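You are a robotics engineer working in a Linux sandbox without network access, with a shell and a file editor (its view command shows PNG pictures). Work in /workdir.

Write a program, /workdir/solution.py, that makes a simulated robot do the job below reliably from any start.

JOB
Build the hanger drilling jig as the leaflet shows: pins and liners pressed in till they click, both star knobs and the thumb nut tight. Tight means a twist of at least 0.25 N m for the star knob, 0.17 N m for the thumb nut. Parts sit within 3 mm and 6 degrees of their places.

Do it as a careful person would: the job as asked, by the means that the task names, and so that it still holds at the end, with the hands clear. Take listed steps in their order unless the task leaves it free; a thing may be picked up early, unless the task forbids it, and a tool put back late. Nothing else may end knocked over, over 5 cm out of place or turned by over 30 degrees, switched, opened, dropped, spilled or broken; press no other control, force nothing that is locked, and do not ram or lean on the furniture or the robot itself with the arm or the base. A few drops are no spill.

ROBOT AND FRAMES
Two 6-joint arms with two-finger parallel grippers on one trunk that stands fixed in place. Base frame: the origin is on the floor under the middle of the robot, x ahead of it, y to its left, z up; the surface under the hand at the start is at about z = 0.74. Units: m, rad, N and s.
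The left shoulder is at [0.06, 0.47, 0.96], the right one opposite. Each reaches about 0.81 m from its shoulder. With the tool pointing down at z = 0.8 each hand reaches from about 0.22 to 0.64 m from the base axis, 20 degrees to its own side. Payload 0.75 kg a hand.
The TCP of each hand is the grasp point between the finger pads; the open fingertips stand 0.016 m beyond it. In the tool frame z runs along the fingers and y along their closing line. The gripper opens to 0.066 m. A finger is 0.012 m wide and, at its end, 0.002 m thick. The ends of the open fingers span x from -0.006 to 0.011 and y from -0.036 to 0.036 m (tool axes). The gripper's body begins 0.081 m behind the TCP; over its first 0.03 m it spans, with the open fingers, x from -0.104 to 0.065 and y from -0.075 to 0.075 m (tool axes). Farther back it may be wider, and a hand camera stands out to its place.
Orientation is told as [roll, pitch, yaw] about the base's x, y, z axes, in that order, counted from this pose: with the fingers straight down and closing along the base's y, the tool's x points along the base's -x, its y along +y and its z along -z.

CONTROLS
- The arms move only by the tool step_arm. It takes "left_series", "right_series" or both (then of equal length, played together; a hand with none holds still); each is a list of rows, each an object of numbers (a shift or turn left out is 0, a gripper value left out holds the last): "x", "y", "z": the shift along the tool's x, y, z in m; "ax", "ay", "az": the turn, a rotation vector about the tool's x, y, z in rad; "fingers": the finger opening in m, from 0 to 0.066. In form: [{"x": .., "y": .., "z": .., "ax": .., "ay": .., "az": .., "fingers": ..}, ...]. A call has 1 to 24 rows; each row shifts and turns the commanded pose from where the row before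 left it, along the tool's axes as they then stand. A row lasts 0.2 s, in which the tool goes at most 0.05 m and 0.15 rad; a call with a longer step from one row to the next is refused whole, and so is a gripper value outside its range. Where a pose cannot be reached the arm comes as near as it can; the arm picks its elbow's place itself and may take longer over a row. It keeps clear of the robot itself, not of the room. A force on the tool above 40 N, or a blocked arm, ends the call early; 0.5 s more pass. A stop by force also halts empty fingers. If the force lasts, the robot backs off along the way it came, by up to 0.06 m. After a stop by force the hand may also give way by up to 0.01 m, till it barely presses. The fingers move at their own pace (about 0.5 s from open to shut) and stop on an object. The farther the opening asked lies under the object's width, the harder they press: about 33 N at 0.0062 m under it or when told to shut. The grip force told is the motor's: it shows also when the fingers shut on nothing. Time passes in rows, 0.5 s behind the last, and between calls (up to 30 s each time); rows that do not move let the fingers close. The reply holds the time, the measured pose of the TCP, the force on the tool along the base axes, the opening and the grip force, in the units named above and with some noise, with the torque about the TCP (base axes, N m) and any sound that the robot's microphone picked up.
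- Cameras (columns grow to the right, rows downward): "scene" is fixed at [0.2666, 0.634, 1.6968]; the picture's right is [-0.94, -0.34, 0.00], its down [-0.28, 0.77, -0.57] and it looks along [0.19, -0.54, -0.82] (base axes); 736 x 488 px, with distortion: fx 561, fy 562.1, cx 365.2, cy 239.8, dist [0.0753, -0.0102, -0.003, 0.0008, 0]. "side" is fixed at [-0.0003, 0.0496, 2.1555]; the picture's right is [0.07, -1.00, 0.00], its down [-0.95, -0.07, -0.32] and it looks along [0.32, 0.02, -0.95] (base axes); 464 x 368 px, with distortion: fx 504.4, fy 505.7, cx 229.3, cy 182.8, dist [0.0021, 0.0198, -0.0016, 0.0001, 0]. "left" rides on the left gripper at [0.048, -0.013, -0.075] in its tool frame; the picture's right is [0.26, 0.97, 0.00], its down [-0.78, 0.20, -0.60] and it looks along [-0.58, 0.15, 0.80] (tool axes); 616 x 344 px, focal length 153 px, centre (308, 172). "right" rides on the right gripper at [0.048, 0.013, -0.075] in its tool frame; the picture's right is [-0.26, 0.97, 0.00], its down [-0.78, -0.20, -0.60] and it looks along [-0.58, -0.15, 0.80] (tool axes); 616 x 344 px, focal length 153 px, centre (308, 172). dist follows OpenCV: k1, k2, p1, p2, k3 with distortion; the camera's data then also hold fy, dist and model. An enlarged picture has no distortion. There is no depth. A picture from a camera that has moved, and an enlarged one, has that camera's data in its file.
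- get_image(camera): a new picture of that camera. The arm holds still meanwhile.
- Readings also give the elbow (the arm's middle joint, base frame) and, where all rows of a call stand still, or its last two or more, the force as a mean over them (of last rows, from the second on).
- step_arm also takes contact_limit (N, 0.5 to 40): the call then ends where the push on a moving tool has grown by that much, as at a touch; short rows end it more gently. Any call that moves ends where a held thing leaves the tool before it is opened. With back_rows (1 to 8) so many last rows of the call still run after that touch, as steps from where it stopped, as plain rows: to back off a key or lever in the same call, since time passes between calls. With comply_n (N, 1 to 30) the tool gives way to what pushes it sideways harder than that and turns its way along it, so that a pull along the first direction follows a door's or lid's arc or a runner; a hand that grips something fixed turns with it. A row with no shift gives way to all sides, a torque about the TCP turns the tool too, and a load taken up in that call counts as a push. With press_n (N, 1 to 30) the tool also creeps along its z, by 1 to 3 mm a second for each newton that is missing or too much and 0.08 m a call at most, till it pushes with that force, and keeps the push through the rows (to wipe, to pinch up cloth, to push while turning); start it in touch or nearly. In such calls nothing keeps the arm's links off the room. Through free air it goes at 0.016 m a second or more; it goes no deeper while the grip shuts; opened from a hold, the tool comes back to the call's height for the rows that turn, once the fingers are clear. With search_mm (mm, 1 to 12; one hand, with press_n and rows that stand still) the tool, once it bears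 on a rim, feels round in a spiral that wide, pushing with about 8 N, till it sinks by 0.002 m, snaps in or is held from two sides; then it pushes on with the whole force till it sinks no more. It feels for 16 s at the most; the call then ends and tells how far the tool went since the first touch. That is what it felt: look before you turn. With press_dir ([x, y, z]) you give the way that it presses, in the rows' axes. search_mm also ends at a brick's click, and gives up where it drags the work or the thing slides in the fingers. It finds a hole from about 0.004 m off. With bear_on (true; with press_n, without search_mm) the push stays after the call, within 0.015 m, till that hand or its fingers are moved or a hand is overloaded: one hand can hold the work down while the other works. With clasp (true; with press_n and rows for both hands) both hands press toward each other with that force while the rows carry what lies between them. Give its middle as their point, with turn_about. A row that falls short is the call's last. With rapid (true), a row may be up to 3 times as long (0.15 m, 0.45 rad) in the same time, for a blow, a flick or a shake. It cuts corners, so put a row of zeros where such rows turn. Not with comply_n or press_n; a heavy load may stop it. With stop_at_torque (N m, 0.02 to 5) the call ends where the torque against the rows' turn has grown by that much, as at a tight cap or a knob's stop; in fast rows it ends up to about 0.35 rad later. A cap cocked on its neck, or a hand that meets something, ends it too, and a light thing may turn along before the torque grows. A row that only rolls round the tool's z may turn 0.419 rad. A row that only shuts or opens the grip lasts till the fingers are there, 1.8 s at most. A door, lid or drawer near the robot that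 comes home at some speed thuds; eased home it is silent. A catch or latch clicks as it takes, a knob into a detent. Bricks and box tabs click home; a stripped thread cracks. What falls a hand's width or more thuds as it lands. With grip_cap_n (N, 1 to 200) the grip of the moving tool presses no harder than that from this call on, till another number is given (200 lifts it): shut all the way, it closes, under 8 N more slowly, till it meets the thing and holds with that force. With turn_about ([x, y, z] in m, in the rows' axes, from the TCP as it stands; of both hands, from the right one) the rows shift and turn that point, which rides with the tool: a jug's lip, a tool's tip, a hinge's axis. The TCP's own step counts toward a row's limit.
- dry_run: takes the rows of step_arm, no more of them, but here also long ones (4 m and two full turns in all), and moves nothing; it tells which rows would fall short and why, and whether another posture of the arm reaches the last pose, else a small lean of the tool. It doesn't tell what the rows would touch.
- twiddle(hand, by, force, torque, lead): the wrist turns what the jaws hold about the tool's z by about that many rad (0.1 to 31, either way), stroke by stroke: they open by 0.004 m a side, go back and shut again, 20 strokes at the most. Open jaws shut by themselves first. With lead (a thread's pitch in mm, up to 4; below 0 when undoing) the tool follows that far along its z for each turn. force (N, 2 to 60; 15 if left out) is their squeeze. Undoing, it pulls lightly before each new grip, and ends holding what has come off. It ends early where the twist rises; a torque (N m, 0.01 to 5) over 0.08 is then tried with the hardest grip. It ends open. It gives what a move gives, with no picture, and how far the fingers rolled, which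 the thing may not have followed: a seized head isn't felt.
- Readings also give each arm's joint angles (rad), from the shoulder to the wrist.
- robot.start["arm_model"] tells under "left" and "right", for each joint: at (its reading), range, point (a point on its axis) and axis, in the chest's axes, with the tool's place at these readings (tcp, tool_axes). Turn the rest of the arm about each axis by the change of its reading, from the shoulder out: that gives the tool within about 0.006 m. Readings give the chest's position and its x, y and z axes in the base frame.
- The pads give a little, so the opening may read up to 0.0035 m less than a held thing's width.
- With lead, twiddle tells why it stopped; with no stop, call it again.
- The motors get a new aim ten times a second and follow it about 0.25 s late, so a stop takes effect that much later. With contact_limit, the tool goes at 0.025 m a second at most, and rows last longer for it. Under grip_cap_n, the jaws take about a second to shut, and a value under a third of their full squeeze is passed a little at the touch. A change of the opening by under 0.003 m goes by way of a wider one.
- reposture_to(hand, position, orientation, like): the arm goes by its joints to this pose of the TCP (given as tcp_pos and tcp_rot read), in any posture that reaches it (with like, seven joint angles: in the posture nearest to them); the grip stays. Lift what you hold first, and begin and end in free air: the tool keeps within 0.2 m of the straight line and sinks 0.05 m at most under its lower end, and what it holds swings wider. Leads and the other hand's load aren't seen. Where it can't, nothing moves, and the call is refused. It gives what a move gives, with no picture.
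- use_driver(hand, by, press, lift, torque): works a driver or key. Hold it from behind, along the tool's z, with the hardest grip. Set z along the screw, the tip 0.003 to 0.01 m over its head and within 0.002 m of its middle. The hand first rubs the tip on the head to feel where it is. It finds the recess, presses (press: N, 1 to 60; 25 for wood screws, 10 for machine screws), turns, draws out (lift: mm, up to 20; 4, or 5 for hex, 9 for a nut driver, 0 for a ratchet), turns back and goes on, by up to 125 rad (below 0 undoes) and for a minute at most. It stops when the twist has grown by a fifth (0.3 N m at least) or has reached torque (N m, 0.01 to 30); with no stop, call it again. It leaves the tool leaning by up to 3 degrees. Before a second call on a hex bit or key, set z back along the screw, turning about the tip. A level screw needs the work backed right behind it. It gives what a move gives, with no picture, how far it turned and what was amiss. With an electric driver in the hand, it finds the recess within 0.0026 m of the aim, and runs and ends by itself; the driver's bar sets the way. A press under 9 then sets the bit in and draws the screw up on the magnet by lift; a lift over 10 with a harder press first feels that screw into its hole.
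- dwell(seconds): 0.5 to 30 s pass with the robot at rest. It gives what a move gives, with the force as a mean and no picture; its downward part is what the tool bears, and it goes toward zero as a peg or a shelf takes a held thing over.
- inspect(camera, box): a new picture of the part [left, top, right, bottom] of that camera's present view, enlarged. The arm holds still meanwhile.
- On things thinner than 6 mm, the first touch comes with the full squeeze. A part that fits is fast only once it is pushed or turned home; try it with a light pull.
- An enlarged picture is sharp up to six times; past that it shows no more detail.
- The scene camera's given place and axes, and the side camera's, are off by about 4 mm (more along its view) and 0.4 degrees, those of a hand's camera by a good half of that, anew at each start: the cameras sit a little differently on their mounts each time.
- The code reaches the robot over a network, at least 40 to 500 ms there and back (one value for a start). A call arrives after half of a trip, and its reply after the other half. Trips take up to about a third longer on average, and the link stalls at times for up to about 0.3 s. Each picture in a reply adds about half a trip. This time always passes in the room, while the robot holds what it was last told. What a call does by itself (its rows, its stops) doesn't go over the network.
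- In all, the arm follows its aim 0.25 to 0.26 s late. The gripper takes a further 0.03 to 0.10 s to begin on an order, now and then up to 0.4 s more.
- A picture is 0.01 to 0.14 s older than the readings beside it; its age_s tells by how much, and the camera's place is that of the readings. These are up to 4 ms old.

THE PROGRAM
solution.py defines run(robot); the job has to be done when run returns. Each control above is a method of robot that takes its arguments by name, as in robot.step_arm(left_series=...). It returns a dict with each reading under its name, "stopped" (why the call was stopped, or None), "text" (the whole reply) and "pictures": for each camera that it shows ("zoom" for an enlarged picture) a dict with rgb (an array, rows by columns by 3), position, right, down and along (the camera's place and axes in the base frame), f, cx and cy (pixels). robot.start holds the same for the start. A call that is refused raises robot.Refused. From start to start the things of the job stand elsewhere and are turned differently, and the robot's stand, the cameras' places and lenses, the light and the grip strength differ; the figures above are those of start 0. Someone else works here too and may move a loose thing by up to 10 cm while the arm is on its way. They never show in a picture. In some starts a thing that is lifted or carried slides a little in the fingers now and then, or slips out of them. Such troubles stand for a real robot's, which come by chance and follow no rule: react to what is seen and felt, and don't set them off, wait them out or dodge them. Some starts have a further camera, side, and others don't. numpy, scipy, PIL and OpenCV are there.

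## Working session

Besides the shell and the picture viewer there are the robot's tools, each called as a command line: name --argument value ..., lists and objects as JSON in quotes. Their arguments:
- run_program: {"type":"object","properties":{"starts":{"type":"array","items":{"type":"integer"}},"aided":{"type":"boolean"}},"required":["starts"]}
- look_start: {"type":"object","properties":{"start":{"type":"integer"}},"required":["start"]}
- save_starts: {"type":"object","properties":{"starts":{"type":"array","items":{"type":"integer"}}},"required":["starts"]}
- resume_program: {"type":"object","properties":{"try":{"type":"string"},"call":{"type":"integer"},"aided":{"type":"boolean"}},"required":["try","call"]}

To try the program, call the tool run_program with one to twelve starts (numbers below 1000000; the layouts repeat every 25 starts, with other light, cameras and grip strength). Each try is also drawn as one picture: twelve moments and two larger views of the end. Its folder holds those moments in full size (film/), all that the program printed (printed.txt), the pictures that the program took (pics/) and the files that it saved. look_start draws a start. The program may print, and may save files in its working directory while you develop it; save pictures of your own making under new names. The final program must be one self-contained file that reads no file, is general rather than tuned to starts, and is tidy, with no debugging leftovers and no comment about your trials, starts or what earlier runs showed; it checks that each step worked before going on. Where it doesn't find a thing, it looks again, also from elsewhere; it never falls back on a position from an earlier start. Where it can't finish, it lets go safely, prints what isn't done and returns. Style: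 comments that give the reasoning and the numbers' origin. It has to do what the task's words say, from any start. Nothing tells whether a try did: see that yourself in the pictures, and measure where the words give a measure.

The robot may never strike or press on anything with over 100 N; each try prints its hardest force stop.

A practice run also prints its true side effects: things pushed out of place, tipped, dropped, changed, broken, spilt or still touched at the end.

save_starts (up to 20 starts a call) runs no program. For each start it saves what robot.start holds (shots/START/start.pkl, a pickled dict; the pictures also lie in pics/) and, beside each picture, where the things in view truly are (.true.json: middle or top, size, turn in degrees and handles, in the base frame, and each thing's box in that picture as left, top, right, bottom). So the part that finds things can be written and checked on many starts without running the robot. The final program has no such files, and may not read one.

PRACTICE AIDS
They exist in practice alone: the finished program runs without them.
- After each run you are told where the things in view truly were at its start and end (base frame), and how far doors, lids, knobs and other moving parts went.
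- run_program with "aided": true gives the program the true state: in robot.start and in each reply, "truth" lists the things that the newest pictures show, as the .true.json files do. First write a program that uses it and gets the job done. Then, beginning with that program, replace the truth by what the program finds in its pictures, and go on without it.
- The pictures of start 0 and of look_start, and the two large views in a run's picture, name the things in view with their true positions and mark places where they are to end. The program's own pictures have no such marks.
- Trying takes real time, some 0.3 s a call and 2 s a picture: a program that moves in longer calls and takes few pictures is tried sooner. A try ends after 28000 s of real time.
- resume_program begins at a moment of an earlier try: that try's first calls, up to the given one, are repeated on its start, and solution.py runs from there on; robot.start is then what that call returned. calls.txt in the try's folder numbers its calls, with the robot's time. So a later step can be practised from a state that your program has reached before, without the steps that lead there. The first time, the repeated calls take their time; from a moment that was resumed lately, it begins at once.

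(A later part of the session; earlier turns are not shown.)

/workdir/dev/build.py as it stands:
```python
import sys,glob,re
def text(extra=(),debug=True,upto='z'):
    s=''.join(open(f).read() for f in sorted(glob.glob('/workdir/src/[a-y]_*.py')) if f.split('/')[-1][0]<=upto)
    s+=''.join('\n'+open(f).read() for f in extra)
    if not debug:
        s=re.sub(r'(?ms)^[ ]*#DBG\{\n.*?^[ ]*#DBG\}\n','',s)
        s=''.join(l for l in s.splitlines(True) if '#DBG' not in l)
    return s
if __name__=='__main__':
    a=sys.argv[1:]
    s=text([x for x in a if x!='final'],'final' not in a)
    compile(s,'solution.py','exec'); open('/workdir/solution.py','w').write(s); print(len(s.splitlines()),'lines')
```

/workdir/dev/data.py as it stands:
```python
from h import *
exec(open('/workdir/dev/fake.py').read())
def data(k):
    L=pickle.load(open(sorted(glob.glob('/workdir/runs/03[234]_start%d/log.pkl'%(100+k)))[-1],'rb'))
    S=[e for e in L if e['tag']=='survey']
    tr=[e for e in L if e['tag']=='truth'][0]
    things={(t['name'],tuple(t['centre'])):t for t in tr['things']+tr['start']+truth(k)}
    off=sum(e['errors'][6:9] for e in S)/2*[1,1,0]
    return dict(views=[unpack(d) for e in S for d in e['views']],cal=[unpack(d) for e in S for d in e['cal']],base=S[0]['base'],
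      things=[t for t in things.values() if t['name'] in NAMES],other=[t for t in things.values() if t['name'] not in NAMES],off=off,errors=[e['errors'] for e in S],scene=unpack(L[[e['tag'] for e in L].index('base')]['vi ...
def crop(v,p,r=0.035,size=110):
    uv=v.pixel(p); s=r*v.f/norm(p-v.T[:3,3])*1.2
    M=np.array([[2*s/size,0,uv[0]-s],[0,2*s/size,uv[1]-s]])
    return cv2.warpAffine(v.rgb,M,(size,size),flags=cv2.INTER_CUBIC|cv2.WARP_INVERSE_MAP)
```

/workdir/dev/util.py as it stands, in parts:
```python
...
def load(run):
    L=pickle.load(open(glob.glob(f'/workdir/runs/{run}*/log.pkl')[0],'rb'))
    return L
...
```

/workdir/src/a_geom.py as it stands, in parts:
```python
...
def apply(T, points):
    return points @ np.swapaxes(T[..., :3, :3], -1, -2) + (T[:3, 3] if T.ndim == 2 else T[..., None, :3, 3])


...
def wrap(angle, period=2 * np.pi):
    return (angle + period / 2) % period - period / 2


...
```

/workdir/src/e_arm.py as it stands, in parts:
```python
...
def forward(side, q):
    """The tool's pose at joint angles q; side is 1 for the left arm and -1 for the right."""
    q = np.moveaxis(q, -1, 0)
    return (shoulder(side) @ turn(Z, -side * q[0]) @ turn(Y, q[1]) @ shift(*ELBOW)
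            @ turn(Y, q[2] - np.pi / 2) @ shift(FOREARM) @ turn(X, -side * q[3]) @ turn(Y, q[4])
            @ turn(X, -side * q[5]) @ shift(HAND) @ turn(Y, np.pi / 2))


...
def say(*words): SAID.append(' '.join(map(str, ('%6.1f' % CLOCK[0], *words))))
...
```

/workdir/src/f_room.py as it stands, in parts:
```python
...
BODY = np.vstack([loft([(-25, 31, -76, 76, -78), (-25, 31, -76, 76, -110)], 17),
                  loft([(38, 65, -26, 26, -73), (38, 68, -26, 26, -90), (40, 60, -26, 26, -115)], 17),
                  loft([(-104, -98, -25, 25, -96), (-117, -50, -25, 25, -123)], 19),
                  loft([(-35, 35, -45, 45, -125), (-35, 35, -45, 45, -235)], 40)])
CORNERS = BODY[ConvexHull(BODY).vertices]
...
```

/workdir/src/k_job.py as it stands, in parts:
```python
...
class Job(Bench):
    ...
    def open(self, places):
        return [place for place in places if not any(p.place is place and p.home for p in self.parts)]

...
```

```bash
cd /workdir && sed -n 291,540p src/k_job.py
```

```text
        show(arm, target, 'laid')  #DBG
        arm.part.T, arm.part = shift(*arm.off(target)[:2]) @ target, None
        self.let_go(arm)

    def get_rid(self, arm):
        """Lays the held part down wherever the hand can."""
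        kind, relief = arm.part.kind, self.relief()
        stops = free_poses(kind, kind.rests, relief, self.spots(relief))
        stops = (stops[:, None] @ kind.twins).reshape(-1, 4, 4)
        # If it has slid far up the fingers, it has to be let go a little over the table.
        for height in np.array([1.5, 5, 10, 20]) * MM:
            cost = hand_cost(arm, shift(z=height) @ stops @ inv(arm.held), np.full(len(stops), arm.opening), relief, HOVER)
            if np.isfinite(cost).any():
                break
        else:
            raise Stuck(f'no room was found to lay the {kind.name} down')
        target = stops[(cost + 4 * (stops[:, 2, 2] < 0.9) + 2 * self.dice.random(len(cost))).argmin()]
        travel(arm, arm.joints(arm.tool(target, height + 15 * MM)), relief)
        arm.lower(arm.tool(target, height - 2.5 * MM))
        arm.part.T, arm.part.lost, arm.part = target, True, None
        self.let_go(arm)

    # -- installing

    def install(self, arm, place):
        part, kind = arm.part, place.kind
        twin, view = self.bring(arm, self.goal(place), place.depth + 8 * MM, STROKE * (kind in SCREWED))
        misses = []
        for each in self.arms:
            each.clicked = False
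        for attempt in range(3):
            goal = self.sight_goal(view, place, part, arm.hand_at(view.q) @ arm.held) @ twin
            tool = arm.tool(goal)
            if kind in SCREWED:
                room = turning_room(arm, kind, tool, goal[:3, 3], self.relief())
                say('  room', np.array(room) / DEG)  #DBG
                if start_thread(arm, goal, place.depth, room):
                    break
            elif enter(arm, goal, place.depth, misses) and drive_home(arm, goal, 1 + attempt / 4):
                break
            arm.glide(shift(z=place.depth + 8 * MM - arm.off(goal)[2]) @ arm.hand, 8 * MM)
            view = self.look_at_held(arm)
        else:
            raise Mishap(f'the {kind.name} would not go in')
        part.T, part.place, arm.part = self.goal(place), place, None
        if kind in SCREWED:
            self.tighten(arm, part, tool, goal[:3, 3], place.depth, room)
        else:
            self.let_go(arm)
            self.check(arm, part, kind not in PRESSED or arm.clicked)

    def tighten(self, arm, part, tool, point, rise, room):
        try:
            tight = run_down(arm, part.kind, tool, point, rise, room)
        finally:
            self.let_go(arm, part.kind.grips[0][1] * MM)
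        self.check(arm, part, tight)

    def finish(self, part):
        """Presses or screws home a part that stands in its place."""
        kind, relief = part.kind, self.relief(part)
        if kind in PRESSED:
            cost, tool, arm = min(((*tamping(arm, part, relief), arm) for arm in self.arms), key=lambda t: t[0] + 2 * (t[2] is not self.out))
        else:
            costs, tools = grasp_costs(self.arms, kind, self.goal(part.place), relief, HOVER, STROKE)
            best = np.unravel_index((costs + self.dice.random(costs.shape)).argmin(), costs.shape)
            cost, tool, arm = costs[best], tools[best], self.arms[best[0]]
        if not np.isfinite(cost):
            raise Stuck(f'no way was found to get at the {kind.name}')
        self.use(arm)
        travel(arm, arm.joints(shift(z=HOVER) @ tool), self.relief())
        off = self.look_at_placed(arm, part)
        tool, rise = shift(*off[:2]) @ tool, np.clip(off[2], 0, part.place.depth)
        if kind in PRESSED:
            tamp(arm, kind, tool)
            part.tamped += 1
            # One that bears the whole push again and again without a click is home already, if it looks so.
            self.check(arm, part, any(each.clicked for each in self.arms) or part.tamped > 2)
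        else:
            point = shift(*off[:2]) @ self.goal(part.place)
            tool = about(tool, point[:3, 3], wrap(off[5], STROKE / 2) * (kind is KNOB))
            self.close_in(arm, shift(z=rise) @ tool, kind.grips[0][1] * MM + 13 * MM)
            self.tighten(arm, part, tool, point[:3, 3], rise, turning_room(arm, kind, tool, point[:3, 3], relief))

    def look_at_placed(self, arm, part):
        """Looks where the part has come to rest; gives its offset from its place."""
        kind, place = part.kind, part.place
        view = arm.look(part.middle, max(kind.radius + 10 * MM, 50 * MM))
        T = self.sight_goal(view, place, part, part.T)
        starts = [shift(z=height * MM) @ T @ turn(Z, a * DEG) for height in (0, 2.6, 5.5, 9)
                  for a in (range(0, 72, 12) if kind is KNOB else [0])]
        fit = locate([view], kind.shape, starts, spread(0.5, 0.5, 2, 1, 1, 5 if kind is KNOB else 1), 0, MM,
                     self.around(part.middle, part), most=6)
        say('  CHECK', mmdeg(gap(fit.T, T)), '%.2f' % fit.score, fit.count)  #DBG
        note('check', kind=kind.name, view=pack(view), T=fit.T, was=T)  #DBG
        truly(arm, kind, T)  #DBG
        if fit.score < 0.3:
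            part.place, part.lost = None, True
            raise Mishap(f'the {kind.name} is not seen in its place')
        part.T = fit.T
        return gap(fit.T, T)

    def check(self, arm, part, fast):
        """The part is home if it is fast, as far as that was felt or heard, and is seen to be down."""
        kind, off = part.kind, self.look_at_placed(arm, part)
        part.home = fast and seated(kind, off)
        if part.home:
            # The plate has some play on its studs, and the later parts go by the plate.
            part.T = nudge(self.goal(part.place), off * [1, 1, 0, 0, 0, 1] * (kind is PLATE))
        elif kind not in (*PRESSED, *SCREWED):
            part.place = None
            raise Mishap(f'the {kind.name} is not down in its place')

    # -- the order of work

    def strain(self, part, place, relief):
        """The least cost of taking the part, plus that of putting it in its place, by any grasps."""
        cost = grasp_costs(self.arms, part.kind, part.T, relief)[0].min()
        return cost + (placing_costs(self.arms, part.kind, self.goal(place), place.depth, relief).min() if place else 0)

    def in_the_way(self, part, place):
        """A loose part that lies on this one, or on the base once that is to be covered, or that hems the hand in."""
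        under = Relief()
        under.add(part.skin)
        if place and place.kind in LARGE:
            under.add(self.holder(place).skin)
        ends = [part.middle, self.goal(place)[:3, 3]] if place else [part.middle]
        others = sorted((p for p in self.loose() if p is not part), key=lambda p: min(norm(p.middle - end) for end in ends))
        for other in others:
            if under.heights[under.cells(other.middle)] > TABLE and other.skin[:, 2].min() > TABLE + 2 * MM + (part.skin[:, 2].min() - TABLE):
                return other
        strain = self.strain(part, place, self.relief(part))
        if strain > CARRY and self.strain(part, place, self.relief(part, *others[:5])) < strain - CARRY:
            return min(others[:5], key=lambda other: self.strain(part, place, self.relief(part, other)))

    def next_move(self, part, place, depth=2):
        """On the way to bringing the part to the place, or aside: the part to move next, the move, and
        the place if that move brings it there."""
        if depth and (other := self.in_the_way(part, place)):
            if found := self.next_move(other, place if other.kind is part.kind else None, depth - 1):
                return found
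        handicap = np.array([[2 * (arm is not self.out)] for arm in self.arms])
        # After a mishap the costs are shaken, so that the same grasp is not tried again and again.
        handicap = handicap + 2 * self.mishaps * self.dice.random((2, len(grasps(part.kind)[0])))
        relief = self.relief(part)
        move = plan(self.arms, part, place and (self.goal(place), place.depth), relief, self.spots(relief), handicap)
        return move and (part, move, place if move.last else None)

    def carry(self, part, move, place):
        say('MOVE', part.kind.name, move.arm.name, 'cost %.1f' % move.cost, '' if place else np.rint(move.target[:3, 3] * 1e3))  #DBG
        try:
            if not self.pick(part, move):
                return
            if place:
                self.install(move.arm, place)
            else:
                self.lay_down(move.arm, move.target)
        except Mishap:
            part.lost = not part.place and move.arm.part is not part
            raise

    def make_way(self):
        """Lays a part aside that the jig would wall in before its turn has come; tells whether there was one."""
        built = self.relief(*self.parts)
        for step in STEPS:
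            for part in self.loose(step[0].kind):
                later = self.strain(part, None, built)
                if later > 8 and later > self.strain(part, None, self.relief(*self.parts)) + 3 and (found := self.next_move(part, None)):
                    self.carry(*found)
                    return True
            for place in step:
                built.add(apply(self.goal(place), place.kind.skin))
        return False

    def work(self):
        """Does the next thing that the step needs; tells whether there was any."""
        places = self.open(self.step)
        for part in self.parts:
            if part.place and not part.home:
                self.finish(part)
                return True
        if not places:
            return False
        parts = sorted(self.loose(places[0].kind), key=lambda p: p.middle[1])
        # Of two, the left one goes to the left place.
        for k in (-1, 0)[:len(places)]:
            if found := self.next_move(parts[k], places[k]):
                self.carry(*found)
                return True
        raise Stuck(f'no way was found to bring the {places[0].kind.name} to its place')

    def rise(self, arm):
        if not arm.part:
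            arm.grip(min(arm.opening + 4 * MM, FULL_OPENING))
        arm.glide(clear_over(arm.hand, bulk(arm), self.relief(), 15 * MM * (arm.hand[2, 3] < 0.88)))

    def recover(self):
        """Leaves the hand empty and clear of things, and finds what has gone astray."""
        self.rise(self.out)
        if self.out.part:
            self.get_rid(self.out)
        self.find()

    def persist(self, task):
        """Calls the task till it has nothing left to do."""
        self.mishaps, troubled = 0, False
        for _ in range(MOST_TRIES):
            try:
                if troubled:
                    self.recover()
                troubled = False
                if not task():
                    return
            except Mishap as mishap:
                print(f'Trying again: {mishap}.')
                say('MISHAP', mishap)  #DBG
                troubled, self.mishaps = True, self.mishaps + 1
        raise Stuck('too many tries')

    def build(self):
        self.persist(self.make_way)
        for self.step in STEPS:
            self.persist(self.work)

    def open(self, places):
        return [place for place in places if not any(p.place is place and p.home for p in self.parts)]

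    def wind_up(self):
        """Takes the hand that is out clear of the work, without anything in it."""
        arm = self.out
        for _ in range(3 if arm else 0):
            try:
                self.rise(arm)
                if arm.part:
                    self.get_rid(arm)
                return travel(arm, parked(arm), self.relief())
            except (Mishap, Stuck) as trouble:
                print(f'While clearing away: {trouble}.')


def run(robot):
    job = Job(robot)
    try:
        job.set_up()
        job.build()
    except (Mishap, Stuck) as trouble:
        print(f'Giving up: {trouble}.')
    job.wind_up()
    undone = [place.kind.name for place in job.open(PLACES)]
    print('Not done: ' + ', '.join(undone) + '.' if undone else 'The jig is built.')
```

```bash
cd /workdir/runs && for s in 200 204 205 208 212 214; do echo == $s; ls -la 035_start$s | head; cat 035_start$s/printed.txt 2>/dev/null | head; tail -2 035_start$s/calls.txt 2>/dev/null; ls 035_start$s/pics | wc -l; done; du -sh . ; df -h /workdir | tail -1
```

```text
== 200
total 128
drwxr-xr-x  4 agent agent   4096 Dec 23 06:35 .
drwxr-xr-x 66 agent agent   4096 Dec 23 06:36 ..
drwxr-xr-x  2 agent agent  12288 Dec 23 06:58 .link
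drwxr-xr-x  2 agent agent   4096 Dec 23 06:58 pics
-rw-r--r--  1 agent agent      0 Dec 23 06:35 printed.txt
-rw-r--r--  1 agent agent 105090 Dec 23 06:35 solution.py
106
== 204
total 120
drwxr-xr-x  4 agent agent   4096 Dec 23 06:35 .
drwxr-xr-x 66 agent agent   4096 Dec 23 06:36 ..
drwxr-xr-x  2 agent agent   4096 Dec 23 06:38 .link
drwxr-xr-x  2 agent agent   4096 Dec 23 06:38 pics
-rw-r--r--  1 agent agent      0 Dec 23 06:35 printed.txt
-rw-r--r--  1 agent agent 105090 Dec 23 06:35 solution.py
82
== 205
total 120
drwxr-xr-x  4 agent agent   4096 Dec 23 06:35 .
drwxr-xr-x 66 agent agent   4096 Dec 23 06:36 ..
drwxr-xr-x  2 agent agent   4096 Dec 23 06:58 .link
drwxr-xr-x  2 agent agent   4096 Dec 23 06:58 pics
-rw-r--r--  1 agent agent      0 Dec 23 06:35 printed.txt
-rw-r--r--  1 agent agent 105090 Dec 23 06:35 solution.py
100
== 208
total 128
drwxr-xr-x  4 agent agent   4096 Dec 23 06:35 .
drwxr-xr-x 66 agent agent   4096 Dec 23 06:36 ..
drwxr-xr-x  2 agent agent  12288 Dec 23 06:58 .link
drwxr-xr-x  2 agent agent   4096 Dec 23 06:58 pics
-rw-r--r--  1 agent agent      0 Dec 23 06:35 printed.txt
-rw-r--r--  1 agent agent 105090 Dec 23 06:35 solution.py
106
== 212
total 120
drwxr-xr-x  4 agent agent   4096 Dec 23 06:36 .
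drwxr-xr-x 66 agent agent   4096 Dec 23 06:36 ..
drwxr-xr-x  2 agent agent   4096 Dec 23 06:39 .link
drwxr-xr-x  2 agent agent   4096 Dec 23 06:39 pics
-rw-r--r--  1 agent agent      0 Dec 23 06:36 printed.txt
-rw-r--r--  1 agent agent 105090 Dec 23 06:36 solution.py
82
== 214
total 128
drwxr-xr-x  4 agent agent   4096 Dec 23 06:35 .
drwxr-xr-x 66 agent agent   4096 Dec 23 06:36 ..
drwxr-xr-x  2 agent agent  12288 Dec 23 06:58 .link
drwxr-xr-x  2 agent agent   4096 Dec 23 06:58 pics
-rw-r--r--  1 agent agent      0 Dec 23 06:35 printed.txt
-rw-r--r--  1 agent agent 105090 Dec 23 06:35 solution.py
106
1.3G	.
/dev/vda        252G  2.8G   79G   4% /
```

```bash
cd /workdir/runs && for s in 201 202 206 207 209 210; do echo == $s; cat 035_start$s/printed.txt | cut -c1-200; wc -l 035_start$s/calls.txt;  ls 035_start$s/pics | wc -l; done; cat ../dev/x11.py ../dev/fake.py
```

```text
== 201
Trying again: the left arm refused a move (it found no way there; nothing moved).
Giving up: no way was found to bring the liner to its place.
Not done: liner, bushing, bushing, keeper bar, thumb nut.
sim 1320 real 2888
581 035_start201/calls.txt
228
== 202
Trying again: the riser would not go in.
Trying again: the left arm refused a move (it found no way there; nothing moved).
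Trying again: the bushing slipped out.
The jig is built.
sim 1406 real 3197
818 035_start202/calls.txt
276
== 206
Trying again: the right arm refused a move (it found no way there; nothing moved).
Trying again: the right arm refused a move (it found no way there; nothing moved).
Trying again: the fingers missed the bushing.
Trying again: the left arm refused a move (it found no way there; nothing moved).
Trying again: the left arm refused a move (it found no way there; nothing moved).
Trying again: the left arm refused a move (it found no way there; nothing moved).
The jig is built.
sim 1754 real 3527
944 035_start206/calls.txt
332
== 207
Trying again: the bushing is not where it was.
Trying again: the left arm refused a move (it found no way there; nothing moved).
Trying again: the star knob slipped out.
Giving up: no way was found to bring the star knob to its place.
Not done: star knob, liner, liner, bushing, bushing, keeper bar, thumb nut.
sim 1706 real 3420
925 035_start207/calls.txt
474
== 209
Trying again: the stop pin would not go in.
The jig is built.
sim 1522 real 3373
781 035_start209/calls.txt
266
== 210
Trying again: the fingers missed the liner.
The jig is built.
sim 1519 real 3308
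736 035_start210/calls.txt
246
def truly(arm, kind, goal, fresh=False):
    if fresh and arm.robot.start.get('truth'): arm.robot.get_image(camera=arm.name)
    th = [t for t in arm.robot.last.get('truth', []) if NAMES.get(t['name']) is kind]
    if th:
        t = min(th, key=lambda t: norm(np.array(t['centre']) - goal[:3, 3])); say('   truth', t['centre'], t['yaw'], t['tilt'])
class Spy:
    def __init__(self, robot): self.robot, self.start, self.Refused, self.last, self.n = robot, robot.start, robot.Refused, {}, 0
    def __getattr__(self, name):
        def call(**kw):
            self.n += 1
            r = getattr(self.robot, name)(**kw)
            if r.get('truth'): self.last = r; note('truth', things=r['truth'])
            return r
        return call
_run = run
def run(robot):
    try: _run(Spy(robot))
    finally: dump()
NAMES = {'stop pin': PIN, 'thick washer': WASHER, 'brass liner': LINER, 'drill bushing': BUSHING, 'thumb nut': NUT,
         'star knob': KNOB, 'keeper bar': KEEPER, 'riser block': RISER, 'backing strip': STRIP, 'guide plate': PLATE}
def true_pose(t, yaw=None):
    k = NAMES[t['name']]
    yaw = t['yaw'] + 90 * (k.ways == 2) - 90 * (k.ways == 5) if yaw is None else yaw
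    return pose(t['centre']) @ turn(Z, yaw * DEG) @ turn(Y, t['tilt'] * DEG) @ shift(*-k.middle)
```

```bash
cd /workdir/runs && dmesg 2>&1 | tail -5; for s in 201 202 206 207; do echo == $s; grep -n -B4 "MISHAP the .* refused" 035_start$s/say.txt | cut -c1-190; done
```

```text
bash: line 193: dmesg: command not found
== 201
11- 334.9 MOVE stop pin left cost 32.2 [280.  37. 748.]
12- 355.4 pick stop pin left lean -20 q [0.7 1.  0.8 0.3 1.  2.2] seen [ 0.5  0.  -0.2  0.  -0.   0.2] 0.66
13- 367.2   gripped 14.3 32.8 off [-1.2  1.7  0.9  0.2  0.4 -0. ]
14- 369.1   place cost 0.4
15: 370.7 MISHAP the left arm refused a move (it found no way there; nothing moved)
== 202
98- 529.6 MOVE riser left cost 9.4 
99- 535.7 pick riser left lean -44 q [0.4 0.6 1.6 0.7 1.3 0.7] seen [-1.4 -0.2 -0.2 -0.1  0.1  0.1] 0.75
100- 542.4   gripped 25.7 33.0 off [ 0.2  0.  -1.1 -0.   0.1  0.1]
101- 543.9   place cost 3.2
102: 545.1 MISHAP the left arm refused a move (it found no way there; nothing moved)
== 206
10- 354.8 MOVE liner right cost 12.1 [374.   9. 740.]
11- 366.3 pick liner right lean -30 q [ 0.7  1.   0.9 -0.5  0.8 -2.3] seen [ 0.1  0.2  0.2 -0.   0.   0.1] 0.88
12- 373.0   gripped 24.8 25.0 off [-0.5 -0.6 -1.5  0.   0.1 -0.1]
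13- 374.6   place cost 1.0
14: 376.0 MISHAP the right arm refused a move (it found no way there; nothing moved)
--
49- 540.7 MOVE stop pin right cost 14.0 
50- 546.9 pick stop pin right lean 50 q [ 0.9  1.   1.1  1.   1.  -1.8] seen [ 0.4  1.2 -0.2  0.   0.   0.3] 0.67
51- 553.5   gripped 14.6 25.4 off [-1.1 -1.3 -3.  -0.2  0.3 -0. ]
52- 555.1   place cost 4.3
53: 556.3 MISHAP the right arm refused a move (it found no way there; nothing moved)
--
308-1436.7 MOVE bushing left cost 11.5 
309-1449.2 pick bushing left lean 56 q [ 0.7  0.8  1.5  1.2  1.  -2.2] seen [ 0.2 -0.3 -0.   0.2 -0.1  0.1] 0.69
310-1457.4   gripped 22.4 24.6 off [-1.2  1.2 -1.3  0.2  0.2 -0.2]
311-1458.9   place cost 3.5
312:1460.2 MISHAP the left arm refused a move (it found no way there; nothing moved)
313:1462.0 MISHAP the left arm refused a move (it found no way there; nothing moved)
314:1463.9 MISHAP the left arm refused a move (it found no way there; nothing moved)
== 207
23- 346.9 MOVE stop pin left cost 12.3 
24- 355.1 pick stop pin left lean -25 q [0.8 0.8 1.2 0.5 1.1 1.5] seen [ 0.5 -0.  -0.   0.   0.  -0. ] 0.75
25- 363.7   gripped 14.7 32.9 off [ 0.7  0.   0.3 -0.1 -0.2  0.2]
26- 365.2   place cost 4.4
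27: 366.4 MISHAP the left arm refused a move (it found no way there; nothing moved)
```

```bash
cd /workdir/runs && grep -n -i "refus" 035_start206/calls.txt | cut -c1-400 | head; sed -n 1,5p 035_start206/calls.txt | cut -c1-400; cat ../dev/h.py ../dev/off.py
```

```text
1 2.6 s reposture_to
2 4.8 s reposture_to
3 5.0 s inspect
4 8.9 s reposture_to
5 10.1 s dwell
import sys; sys.path.insert(0,'/workdir/dev')
from util import truth,start,load,pic,sheet,ortho
import build,glob,os,json
exec(compile(build.text(),'SRC','exec'))
np.set_printoptions(precision=2,suppress=True,linewidth=200)
def draw(view,shape,T,others=(),img=None,col=(255,0,255),k=1):
    img=cv2.resize(view.rgb,None,fx=k,fy=k,interpolation=cv2.INTER_CUBIC) if img is None else img
    for u,v in (view.outline(shape,T,others)[1]+.5)*k-.5:
        img[int(round(v)),int(round(u))]=col
        if k>1: img[int(round(v))+1,int(round(u))]=col; img[int(round(v)),int(round(u))+1]=col
    return img
def mmdeg(g): return np.r_[g[:3]/MM,g[3:]/DEG]
from data import *
import time,types
SKIP_PRESS=lambda *a:False
truly=lambda *a:None
def bench(k,cache=True):
    d=data(k)
    r=types.SimpleNamespace(start=start(k)); r.start.setdefault('stopped',None); r.start.setdefault('text','')
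    job=Job(r); V=[]
    for a,arm in enumerate(job.arms):
        arm.errors=d['errors'][a]; arm.tone=table_tone(d['views'][10*a:10*a+10])
        V+=[paint(v,arm.tone) for v in d['views'][10*a:10*a+10]+d['cal'][8*a:8*a+8]]
    base=Part(BASE,d['base']); job.fixtures.append(base); job.explained.add(base.skin)
    f='/workdir/dev/found%d.pkl'%k
    if cache and os.path.exists(f):
        job.overview=Volume(V)
        for n,T in pickle.load(open(f,'rb')): job.admit(Part([x for x in KINDS+[RACK] if x.name==n][0],T))
        return job,d
    looks=[]
    def identify(p):
        for t in d['things']:
            if NAMES[t['name']] is p.kind and norm(np.array(t['centre'])+d['off']-p.middle)<.012 and abs(np.degrees(np.arccos(np.clip(p.T[2,2],-1,1)))-t['tilt'])<15: looks.append(p.kind.name[-5:]); return p
        looks.append('FALSE '+p.kind.name[-5:]+str(np.rint(p.middle*1e3)))
        for t in d['things']:
            if NAMES[t['name']].colour==p.kind.colour and norm(np.array(t['centre'])+d['off']-p.middle)<.012 and job.missing(NAMES[t['name']]) and t['tilt']<3: return Part(NAMES[t['name']],shift(*d['off'])@true_pose(t))
    job.identify=identify; t0=time.time(); job.take_stock(V)
    print(k,len(job.parts),len(job.fixtures),round(time.time()-t0),looks,flush=True)
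    pickle.dump([(p.kind.name,p.T) for p in job.fixtures[1:]+job.parts],open(f,'wb'))
    return job,d
if __name__=='__main__':
    for k in map(int,sys.argv[1:]): bench(k,False)
```

```bash
cd /workdir/dev && cat > t_ref.py <<'E'
from h import *
for s in (201,202,206,207):
    L=load('035_start%d'%s)
    times=[float(l.split()[0]) for l in open('/workdir/runs/035_start%d/say.txt'%s) if 'refused' in l]
    for t in times:
        tr=[n for n in L if n['tag']=='travel' and n['t']<=t+.06][-1]
        sw=[n for n in L if n['tag']=='swing' and tr['t']<n['t']<=t+.06]
        side=1 if tr['arm']=='left' else -1
        print(s,t,tr['arm'],'start',tr['start'],'q',tr['q'],tr['stops'],round(float(tr['raised']),3),'done',len(sw))
        stops=[tr['start']+u*(tr['q']-tr['start'])-[0,tr['raised'],0,0,0,0] for u in tr['stops']]+[tr['q']]
        a=sw[-1]['got'] if sw else tr['start']; b=stops[len(sw)] if len(sw)<len(stops) else stops[-1]
        P=forward(side,a+np.linspace(0,1,21)[:,None]*(b-a))[:,:3,3]
        line=P[0]+np.linspace(0,1,201)[:,None]*(P[-1]-P[0])
        print('    a',a,'b',b,'from',P[0]*1e3,'to',P[-1]*1e3,'dev %.0f'%(1e3*norm(P[:,None]-line,axis=-1).min(1).max()),'zmin %.0f'%(P[:,2].min()*1e3),'lean',np.round(np.degrees(np.arccos(-forward(side,a+np.linspace(0,1,5)[:,None]*(b-a))[:,2,2]))))
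E
OMP_NUM_THREADS=1 python3 t_ref.py
```

```text
201 370.7 left start [0.73 1.03 0.83 0.26 1.01 2.22] q [ 1.18  0.85  1.26 -0.28  1.26 -0.74] (0.02, 0.9) 0.059 done 1
    a [0.74 0.97 0.83 0.24 1.02 2.16] b [ 1.14  0.81  1.22 -0.22  1.23 -0.45] from [503.5  10.6 825.1] to [310.14  28.99 798.86] dev 16 zmin 798 lean [22. 14.  6.  6. 14.]
202 545.1 left start [0.35 0.68 1.64 0.7  1.25 0.72] q [ 1.03  0.95  0.84 -0.81  0.99 -1.86] (0.02, 0.75) 0.179 done 1
    a [0.36 0.51 1.62 0.69 1.24 0.67] b [ 0.86  0.7   1.04 -0.44  1.05 -1.22] from [418.5 204.9 875.8] to [510.8   58.98 927.61] dev 31 zmin 863 lean [38. 22.  7. 14. 31.]
206 376.0 right start [ 0.68  1.    0.93 -0.46  0.8  -2.29] q [0.85 0.83 1.36 0.61 0.74 1.69] (0.02, 0.75) 0.145 done 1
    a [ 0.68  0.85  0.95 -0.44  0.8  -2.21] b [0.81 0.73 1.25 0.34 0.76 0.69] from [ 615.  -101.2  886.4] to [442.81  -3.4  849.53] dev 11 zmin 849 lean [38. 31. 27. 26. 28.]
206 556.3 right start [ 0.89  1.02  1.08  0.99  0.97 -1.83] q [0.49 1.02 0.93 0.69 0.83 1.8 ] (0.02, 0.9) 0.096 done 1
    a [ 0.88  0.93  1.07  0.98  0.97 -1.75] b [0.53 0.93 0.95 0.72 0.85 1.44] from [345.4  90.8 836.2] to [572.92 -52.32 855.54] dev 14 zmin 836 lean [49. 47. 45. 44. 43.]
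206 1460.2 left start [ 0.75  0.84  1.51  1.24  1.01 -2.2 ] q [0.69 0.97 0.89 0.64 0.61 2.2 ] (0.02, 0.9) 0.108 done 1
    a [ 0.75  0.74  1.49  1.23  1.   -2.11] b [0.69 0.85 0.95 0.7  0.65 1.76] from [343.3  -8.  845.5] to [541.23 -31.19 919.71] dev 18 zmin 846 lean [56. 51. 48. 48. 51.]
206 1462.0 left start [ 0.75  0.71  1.49  1.21  1.01 -2.08] q [0.55 0.7  1.75 1.22 0.92 0.88] (np.float64(0.9),) 0.003 done 0
    a [ 0.75  0.71  1.49  1.21  1.01 -2.08] b [0.57 0.7  1.73 1.22 0.93 0.58] from [343.9  -7.4 859.4] to [375.76  88.53 799.25] dev 5 zmin 799 lean [56. 55. 53. 52. 51.]
206 1463.9 left start [ 0.75  0.69  1.48  1.19  1.02 -2.04] q [0.55 0.7  1.75 1.22 0.92 0.88] (np.float64(0.9),) 0.0 done 0
    a [ 0.75  0.69  1.48  1.19  1.02 -2.04] b [0.57 0.7  1.73 1.21 0.93 0.58] from [344.9  -8.5 873.3] to [375.69  88.53 799.28] dev 5 zmin 799 lean [56. 55. 53. 52. 51.]
207 366.4 left start [0.76 0.82 1.21 0.51 1.05 1.54] q [ 0.7   1.05  0.76 -0.2   0.95 -2.64] (0.02, 0.9) 0.071 done 1
    a [0.76 0.75 1.2  0.5  1.05 1.47] b [ 0.71  0.96  0.81 -0.13  0.96 -2.23] from [411.7  22.1 848.3] to [572.7   60.34 845.14] dev 9 zmin 837 lean [27. 21. 19. 20. 25.]
```

```bash
cd /workdir/dev && cat > t_ref2.py <<'E'
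from h import *
rows=[]
for d in sorted(glob.glob('/workdir/runs/03[45]_*/log.pkl')):
    L=pickle.load(open(d,'rb'))
    for n in L:
        if n['tag']=='swing':
            side=1 if n['arm']=='left' else -1
            a,b=n['was'],n['aim']
            T=forward(side,a+np.linspace(0,1,21)[:,None]*(b-a))
            low=apply(T,BODY)[...,2].min(1)
            rows.append((abs(b-a)[5],d[14:26],n['t'],n['arm'],a,b,T[:,2,3].min(),low.min(),min(low[0],low[-1]),np.abs(wrap(n['got']-b)).max(),np.abs(n['got']-b).max()))
rows.sort(key=lambda r:-r[0])
print(len(rows),[sum(r[0]>x for r in rows) for x in (1,1.5,2,2.5,3,3.5)])
for r in [r for r in rows if r[6]<.9][:40]: print('%.2f'%r[0],r[1],'%.0f'%r[2],r[3],r[4],r[5],'z %.0f low %.0f ends %.0f err %.2f %.2f'%(r[6]*1e3,r[7]*1e3,r[8]*1e3,r[9],r[10]))
for side,a,b in [(1,[0.74,0.97,0.83,0.24,1.02,2.16],[1.14,0.81,1.22,-0.22,1.23,-0.45]),(1,[0.36,0.51,1.62,0.69,1.24,0.67],[0.86,0.7,1.04,-0.44,1.05,-1.22]),(-1,[0.68,0.85,0.95,-0.44,0.8,-2.21],[0.81,0.73,1.25,0.34,0.76,0.69]),(-1,[0.88,0.93,1.07,0.98,0.97,-1.75],[0.53,0.93,0.95,0.72,0.85,1.44]),(1,[0.75,0.74,1.49,1.23,1.,-2.11],[0.69,0.85,0.95,0.7,0.65,1.76]),(1,[0.75,0.71,1.49,1.21,1.01,-2.08],[0.57,0.7,1.73,1.22,0.93,0.58]),(1,[0.76,0.75,1.2,0.5,1.05,1.47],[0.71,0.96,0.81,-0.13,0.96,-2.23])]:
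    a,b=np.array(a),np.array(b);T=forward(side,a+np.linspace(0,1,21)[:,None]*(b-a)); low=apply(T,BODY)[...,2].min(1)
    print('REF %.2f'%abs(b-a)[5],'z %.0f low %.0f ends %.0f'%(T[:,2,3].min()*1e3,low.min()*1e3,min(low[0],low[-1])*1e3), 'body %.3f'%norm((apply(T,CORNERS)[...,[X,Z]]-[.1,.78]).clip(0),axis=-1).min())
E
OMP_NUM_THREADS=1 python3 t_ref2.py
```

```text
1684 [np.int64(488), np.int64(204), np.int64(91), np.int64(67), np.int64(15), np.int64(0)]
3.27 035_start202 357 left [ 0.74  0.78  0.99 -0.12  1.1  -2.01] [0.34 0.02 2.44 0.09 0.64 1.25] z 826 low 899 ends 899 err 0.02 0.02
3.19 035_start209 456 left [0.48 0.94 0.9  0.44 1.   1.95] [ 0.72  0.58  1.63  1.02  0.56 -1.24] z 833 low 856 ends 857 err 0.03 0.03
3.19 035_start206 1446 left [ 1.3   0.55  1.24 -0.39  1.29  1.34] [ 0.8   0.74  1.49  1.08  1.03 -1.85] z 832 low 825 ends 825 err 0.01 0.01
2.99 035_start201 480 left [0.82 0.51 1.69 0.76 0.8  1.33] [ 0.2   0.8   1.19  1.16  1.14 -1.66] z 849 low 868 ends 869 err 0.02 0.02
2.96 035_start209 972 right [ 0.92  0.35  2.24 -1.11  0.7   2.21] [ 0.66  0.81  0.85  0.37  1.11 -0.75] z 807 low 826 ends 826 err 0.02 0.02
2.90 035_start209 596 left [ 0.77  1.04  0.74 -0.12  1.23 -2.3 ] [0.73 0.31 1.95 0.   0.79 0.6 ] z 804 low 875 ends 875 err 0.03 0.03
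2.85 035_start202 874 right [ 0.66  0.61  1.61 -0.86  0.89  1.77] [ 0.65  0.87  0.75  0.45  1.12 -1.08] z 832 low 848 ends 848 err 0.03 0.03
2.83 035_start207 490 right [0.29 0.52 1.68 0.24 1.26 0.39] [ 0.72  0.94  0.78 -0.21  0.86 -2.44] z 826 low 879 ends 879 err 0.03 0.03
2.75 035_start207 471 left [ 0.68  1.01  0.79 -0.13  0.94 -2.76] [-0.47 -0.62  2.18  0.    1.57 -0.01] z 818 low 863 ends 863 err 0.01 0.01
2.69 035_start207 227 right [-0.46 -0.61  2.18 -0.    1.56 -0.01] [ 0.74  1.05  0.74 -0.36  0.6  -2.7 ] z 853 low 845 ends 845 err 0.02 0.02
2.61 035_start206 1581 right [0.79 0.9  0.77 0.22 1.26 1.71] [ 1.12  1.03  0.84  0.5   0.64 -0.91] z 826 low 834 ends 834 err 0.01 0.01
2.54 035_start207 372 left [0.76 0.74 1.18 0.49 1.08 1.48] [ 1.02  0.69  1.39 -0.39  1.05 -1.06] z 818 low 874 ends 874 err 0.04 0.04
2.47 035_start210 780 right [ 0.48  0.73  1.45 -0.68  0.92  1.73] [ 0.65  0.86  0.74  0.3   1.13 -0.74] z 805 low 832 ends 832 err 0.02 0.02
2.44 035_start202 557 left [0.56 0.39 2.23 1.31 0.74 0.67] [ 0.6   0.09  1.94  0.36  1.05 -1.77] z 810 low 807 ends 807 err 0.02 0.02
2.41 035_start206 570 right [ 1.12  0.65  1.65 -0.58  1.32 -0.66] [ 1.19  0.1   1.95 -0.43  1.08  1.75] z 807 low 814 ends 814 err 0.03 0.03
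2.36 035_start207 529 right [ 0.8   1.03  0.73 -0.18  0.85 -2.5 ] [ 1.15  0.89  0.95 -0.    0.8  -0.14] z 838 low 863 ends 863 err 0.04 0.04
2.36 035_start202 328 left [0.76 0.32 1.85 0.04 0.9  0.25] [ 0.79  0.75  0.92 -0.15  1.09 -2.11] z 860 low 927 ends 927 err 0.02 0.02
2.35 035_start207 414 left [ 1.12  0.38  1.52 -0.34  1.15  1.4 ] [ 1.01  0.85  1.03 -0.33  1.46 -0.95] z 835 low 885 ends 885 err 0.02 0.02
2.23 035_start202 856 left [ 0.63  0.78  0.93 -0.02  1.4  -2.24] [-0.47 -0.62  2.18  0.    1.57 -0.01] z 892 low 966 ends 966 err 0.01 0.01
2.17 035_start206 1391 left [-0.47 -0.61  2.18  0.    1.57 -0.02] [ 0.75  0.82  1.44  1.19  1.07 -2.19] z 820 low 804 ends 804 err 0.01 0.01
2.17 035_start210 761 left [ 0.54  1.1   0.35  0.2   1.87 -2.17] [-0.47 -0.62  2.18 -0.    1.56 -0.01] z 885 low 938 ends 938 err 0.01 0.01
2.15 035_start206 618 right [ 0.96  0.59  1.48 -0.25  1.39 -0.34] [0.57 0.89 0.8  0.36 1.03 1.81] z 845 low 897 ends 897 err 0.04 0.04
2.09 035_start207 651 left [ 0.6   0.56  1.63  0.02  0.91 -1.12] [1.04 0.61 1.51 0.03 0.93 0.97] z 810 low 879 ends 879 err 0.01 0.01
2.07 035_start207 237 right [ 0.8   0.91  0.79 -0.37  1.04 -0.65] [ 0.87  0.77  0.82 -0.4   1.44  1.42] z 884 low 911 ends 911 err 0.04 0.04
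2.07 035_start206 992 right [ 0.63  0.78  1.   -0.03  1.3   1.25] [ 0.46  0.22  2.21 -0.05  0.66 -0.82] z 814 low 884 ends 884 err 0.03 0.03
2.07 035_start207 234 right [ 0.74  1.04  0.75 -0.34  0.64 -2.71] [ 0.81  0.87  0.78 -0.37  1.04 -0.64] z 849 low 846 ends 846 err 0.04 0.04
2.06 035_start209 1225 right [-0.46 -0.61  2.18 -0.    1.57 -0.01] [ 0.64  0.73  1.37 -0.7   1.19  2.05] z 833 low 851 ends 851 err 0.02 0.02
2.02 035_start210 390 left [ 0.87  0.46  1.62 -0.04  1.08 -0.07] [ 0.78  0.8   0.85 -0.15  1.18 -2.09] z 859 low 931 ends 931 err 0.01 0.01
2.01 035_start209 955 right [-0.46 -0.61  2.18  0.    1.57 -0.01] [ 0.78  0.12  2.25 -1.01  0.78  1.99] z 883 low 897 ends 897 err 0.01 0.01
2.00 035_start209 1307 right [-0.46 -0.61  2.18  0.    1.57 -0.02] [ 0.68  0.45  1.89 -0.92  0.82  1.99] z 838 low 855 ends 855 err 0.01 0.01
1.99 035_start202 1160 right [-0.46 -0.61  2.18  0.    1.57 -0.01] [ 0.85  0.11  2.28 -0.96  0.84  1.98] z 877 low 892 ends 892 err 0.01 0.01
1.97 035_start202 1235 right [ 0.83  0.86  1.05 -0.29  1.71 -0.28] [ 1.12  0.82  1.1  -1.5   0.91  1.68] z 841 low 865 ends 865 err 0.02 0.02
1.96 035_start201 376 left [0.74 0.95 0.83 0.24 1.04 2.17] [1.01 0.88 1.03 0.1  1.46 0.21] z 812 low 879 ends 879 err 0.04 0.04
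1.96 035_start207 857 right [ 0.6   0.36  1.96  0.01  0.63 -0.25] [ 0.94  0.18  1.81 -0.43  1.11  1.71] z 821 low 879 ends 879 err 0.03 0.03
1.95 035_start201 557 left [ 0.15  0.96  1.14  1.1   1.19 -1.96] [-0.47 -0.62  2.18 -0.    1.57 -0.01] z 819 low 805 ends 805 err 0.01 0.01
1.91 035_start202 1253 right [ 1.16  0.96  1.11 -1.62  0.84  1.89] [-0.47 -0.62  2.18  0.    1.57 -0.02] z 886 low 842 ends 842 err 0.01 0.01
1.84 035_start210 1093 right [ 0.6   0.43  2.04  0.72  0.78 -2.07] [ 0.9   0.85  0.84  0.06  0.87 -0.23] z 798 low 832 ends 832 err 0.03 0.03
1.83 035_start202 1091 right [-0.46 -0.6   2.18 -0.    1.57 -0.01] [ 0.94  0.43  2.   -1.17  0.56  1.82] z 829 low 843 ends 843 err 0.02 0.02
1.83 035_start206 916 right [-0.46 -0.61  2.18  0.    1.57 -0.02] [ 0.59  0.46  1.99  1.17  0.4  -1.85] z 810 low 829 ends 829 err 0.02 0.02
1.83 035_start202 858 right [-0.46 -0.61  2.18  0.    1.57 -0.02] [ 0.66  0.6   1.62 -0.89  0.88  1.81] z 835 low 850 ends 850 err 0.02 0.02
REF 2.61 z 796 low 858 ends 858 body 0.143
REF 1.89 z 863 low 887 ends 887 body 0.317
REF 2.90 z 848 low 879 ends 879 body 0.291
REF 3.19 z 836 low 833 ends 833 body 0.229
REF 3.87 z 847 low 832 ends 832 body 0.227
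REF 2.66 z 798 low 776 ends 776 body 0.228
REF 3.70 z 837 low 882 ends 887 body 0.283
```

```bash
cd /workdir/dev && cat > t_ref3.py <<'E'
from h import *
def feats(side,a,b):
    T=forward(side,a+np.linspace(0,1,41)[:,None]*(b-a)); up=T[:,2,:3]
    ang=lambda u,v: np.degrees(np.arccos(np.clip((u*v).sum(-1),-1,1)))
    R=Rotation.from_matrix(T[:,:3,:3]); total=np.degrees((R[1:]*R[:-1].inv()).magnitude().sum()); direct=np.degrees((R[-1]*R[0].inv()).magnitude())
    return 'tilt from start max %.0f end %.0f  from nearer end %.0f total %.0f direct %.0f'%(ang(up,up[0]).max(),ang(up[-1],up[0]),np.minimum(ang(up,up[0]),ang(up,up[-1])).max(),total,direct), ang(up,up[0]).max()
rows=[]
for d in sorted(glob.glob('/workdir/runs/03[45]_*/log.pkl')):
    if not os.path.exists(d.replace('log.pkl','say.txt')): continue
    L=pickle.load(open(d,'rb')); S=[l for l in open(d.replace('log.pkl','say.txt'))]
    spans=[];t0=None
    for l in S:
        if 'gripped' in l: t0=float(l.split()[0])
        elif t0 and ('CHECK' in l or 'laid' in l or 'MISHAP' in l or ' set ' in l): spans.append((t0,float(l.split()[0]))); t0=None
    for n in L:
        if n['tag']=='swing' and any(a<n['t']<b for a,b in spans):
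            rows.append((*feats(1 if n['arm']=='left' else -1,n['was'],n['aim']),d[14:26],n['t'],abs(n['aim']-n['was'])[5]))
rows.sort(key=lambda r:-r[1])
for r in rows[:14]: print(r[0],r[2],r[3],'%.2f'%r[4])
rows.sort(key=lambda r:-r[4])
for r in rows[:8]: print(r[0],r[2],r[3],'%.2f'%r[4])
for side,a,b in [(1,[0.74,0.97,0.83,0.24,1.02,2.16],[1.14,0.81,1.22,-0.22,1.23,-0.45]),(1,[0.36,0.51,1.62,0.69,1.24,0.67],[0.86,0.7,1.04,-0.44,1.05,-1.22]),(-1,[0.68,0.85,0.95,-0.44,0.8,-2.21],[0.81,0.73,1.25,0.34,0.76,0.69]),(-1,[0.88,0.93,1.07,0.98,0.97,-1.75],[0.53,0.93,0.95,0.72,0.85,1.44]),(1,[0.75,0.74,1.49,1.23,1.,-2.11],[0.69,0.85,0.95,0.7,0.65,1.76]),(1,[0.75,0.71,1.49,1.21,1.01,-2.08],[0.57,0.7,1.73,1.22,0.93,0.58]),(1,[0.76,0.75,1.2,0.5,1.05,1.47],[0.71,0.96,0.81,-0.13,0.96,-2.23])]:
    print('REF',feats(side,np.array(a),np.array(b))[0])
E
OMP_NUM_THREADS=1 python3 t_ref3.py
```

```text
tilt from start max 105 end 105  from nearer end 58 total 124 direct 110 035_start202 1235.2 1.97
tilt from start max 92 end 92  from nearer end 56 total 146 direct 143 035_start201 480.3 2.99
tilt from start max 40 end 35  from nearer end 33 total 170 direct 167 035_start210 475.7 1.77
tilt from start max 36 end 36  from nearer end 18 total 66 direct 66 035_start210 477.6 0.76
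tilt from start max 28 end 18  from nearer end 28 total 206 direct 159 035_start207 489.6 2.83
tilt from start max 28 end 28  from nearer end 19 total 142 direct 142 035_start202 327.5 2.36
tilt from start max 26 end 23  from nearer end 26 total 165 direct 162 035_start206 618.4 2.15
tilt from start max 25 end 8  from nearer end 19 total 108 direct 96 035_start209 972.2 2.96
tilt from start max 24 end 7  from nearer end 19 total 133 direct 123 035_start202 873.5 2.85
tilt from start max 24 end 24  from nearer end 12 total 42 direct 40 035_start207 301.4 1.41
tilt from start max 20 end 20  from nearer end 10 total 71 direct 71 035_start206 1377.2 1.77
tilt from start max 20 end 20  from nearer end 10 total 49 direct 49 035_start206 532.8 0.35
tilt from start max 18 end 18  from nearer end 11 total 112 direct 112 035_start210 390.5 2.02
tilt from start max 16 end 4  from nearer end 13 total 128 direct 123 035_start210 779.9 2.47
tilt from start max 92 end 92  from nearer end 56 total 146 direct 143 035_start201 480.3 2.99
tilt from start max 25 end 8  from nearer end 19 total 108 direct 96 035_start209 972.2 2.96
tilt from start max 24 end 7  from nearer end 19 total 133 direct 123 035_start202 873.5 2.85
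tilt from start max 28 end 18  from nearer end 28 total 206 direct 159 035_start207 489.6 2.83
tilt from start max 16 end 4  from nearer end 13 total 128 direct 123 035_start210 779.9 2.47
tilt from start max 28 end 28  from nearer end 19 total 142 direct 142 035_start202 327.5 2.36
tilt from start max 26 end 23  from nearer end 26 total 165 direct 162 035_start206 618.4 2.15
tilt from start max 7 end 7  from nearer end 4 total 95 direct 95 035_start207 651.3 2.09
REF tilt from start max 26 end 17  from nearer end 20 total 186 direct 175
REF tilt from start max 47 end 42  from nearer end 39 total 177 direct 174
REF tilt from start max 64 end 53  from nearer end 52 total 194 direct 169
REF tilt from start max 89 end 89  from nearer end 54 total 186 direct 176
REF tilt from start max 105 end 105  from nearer end 59 total 192 direct 173
REF tilt from start max 106 end 106  from nearer end 63 total 169 direct 169
REF tilt from start max 45 end 22  from nearer end 43 total 233 direct 132
```

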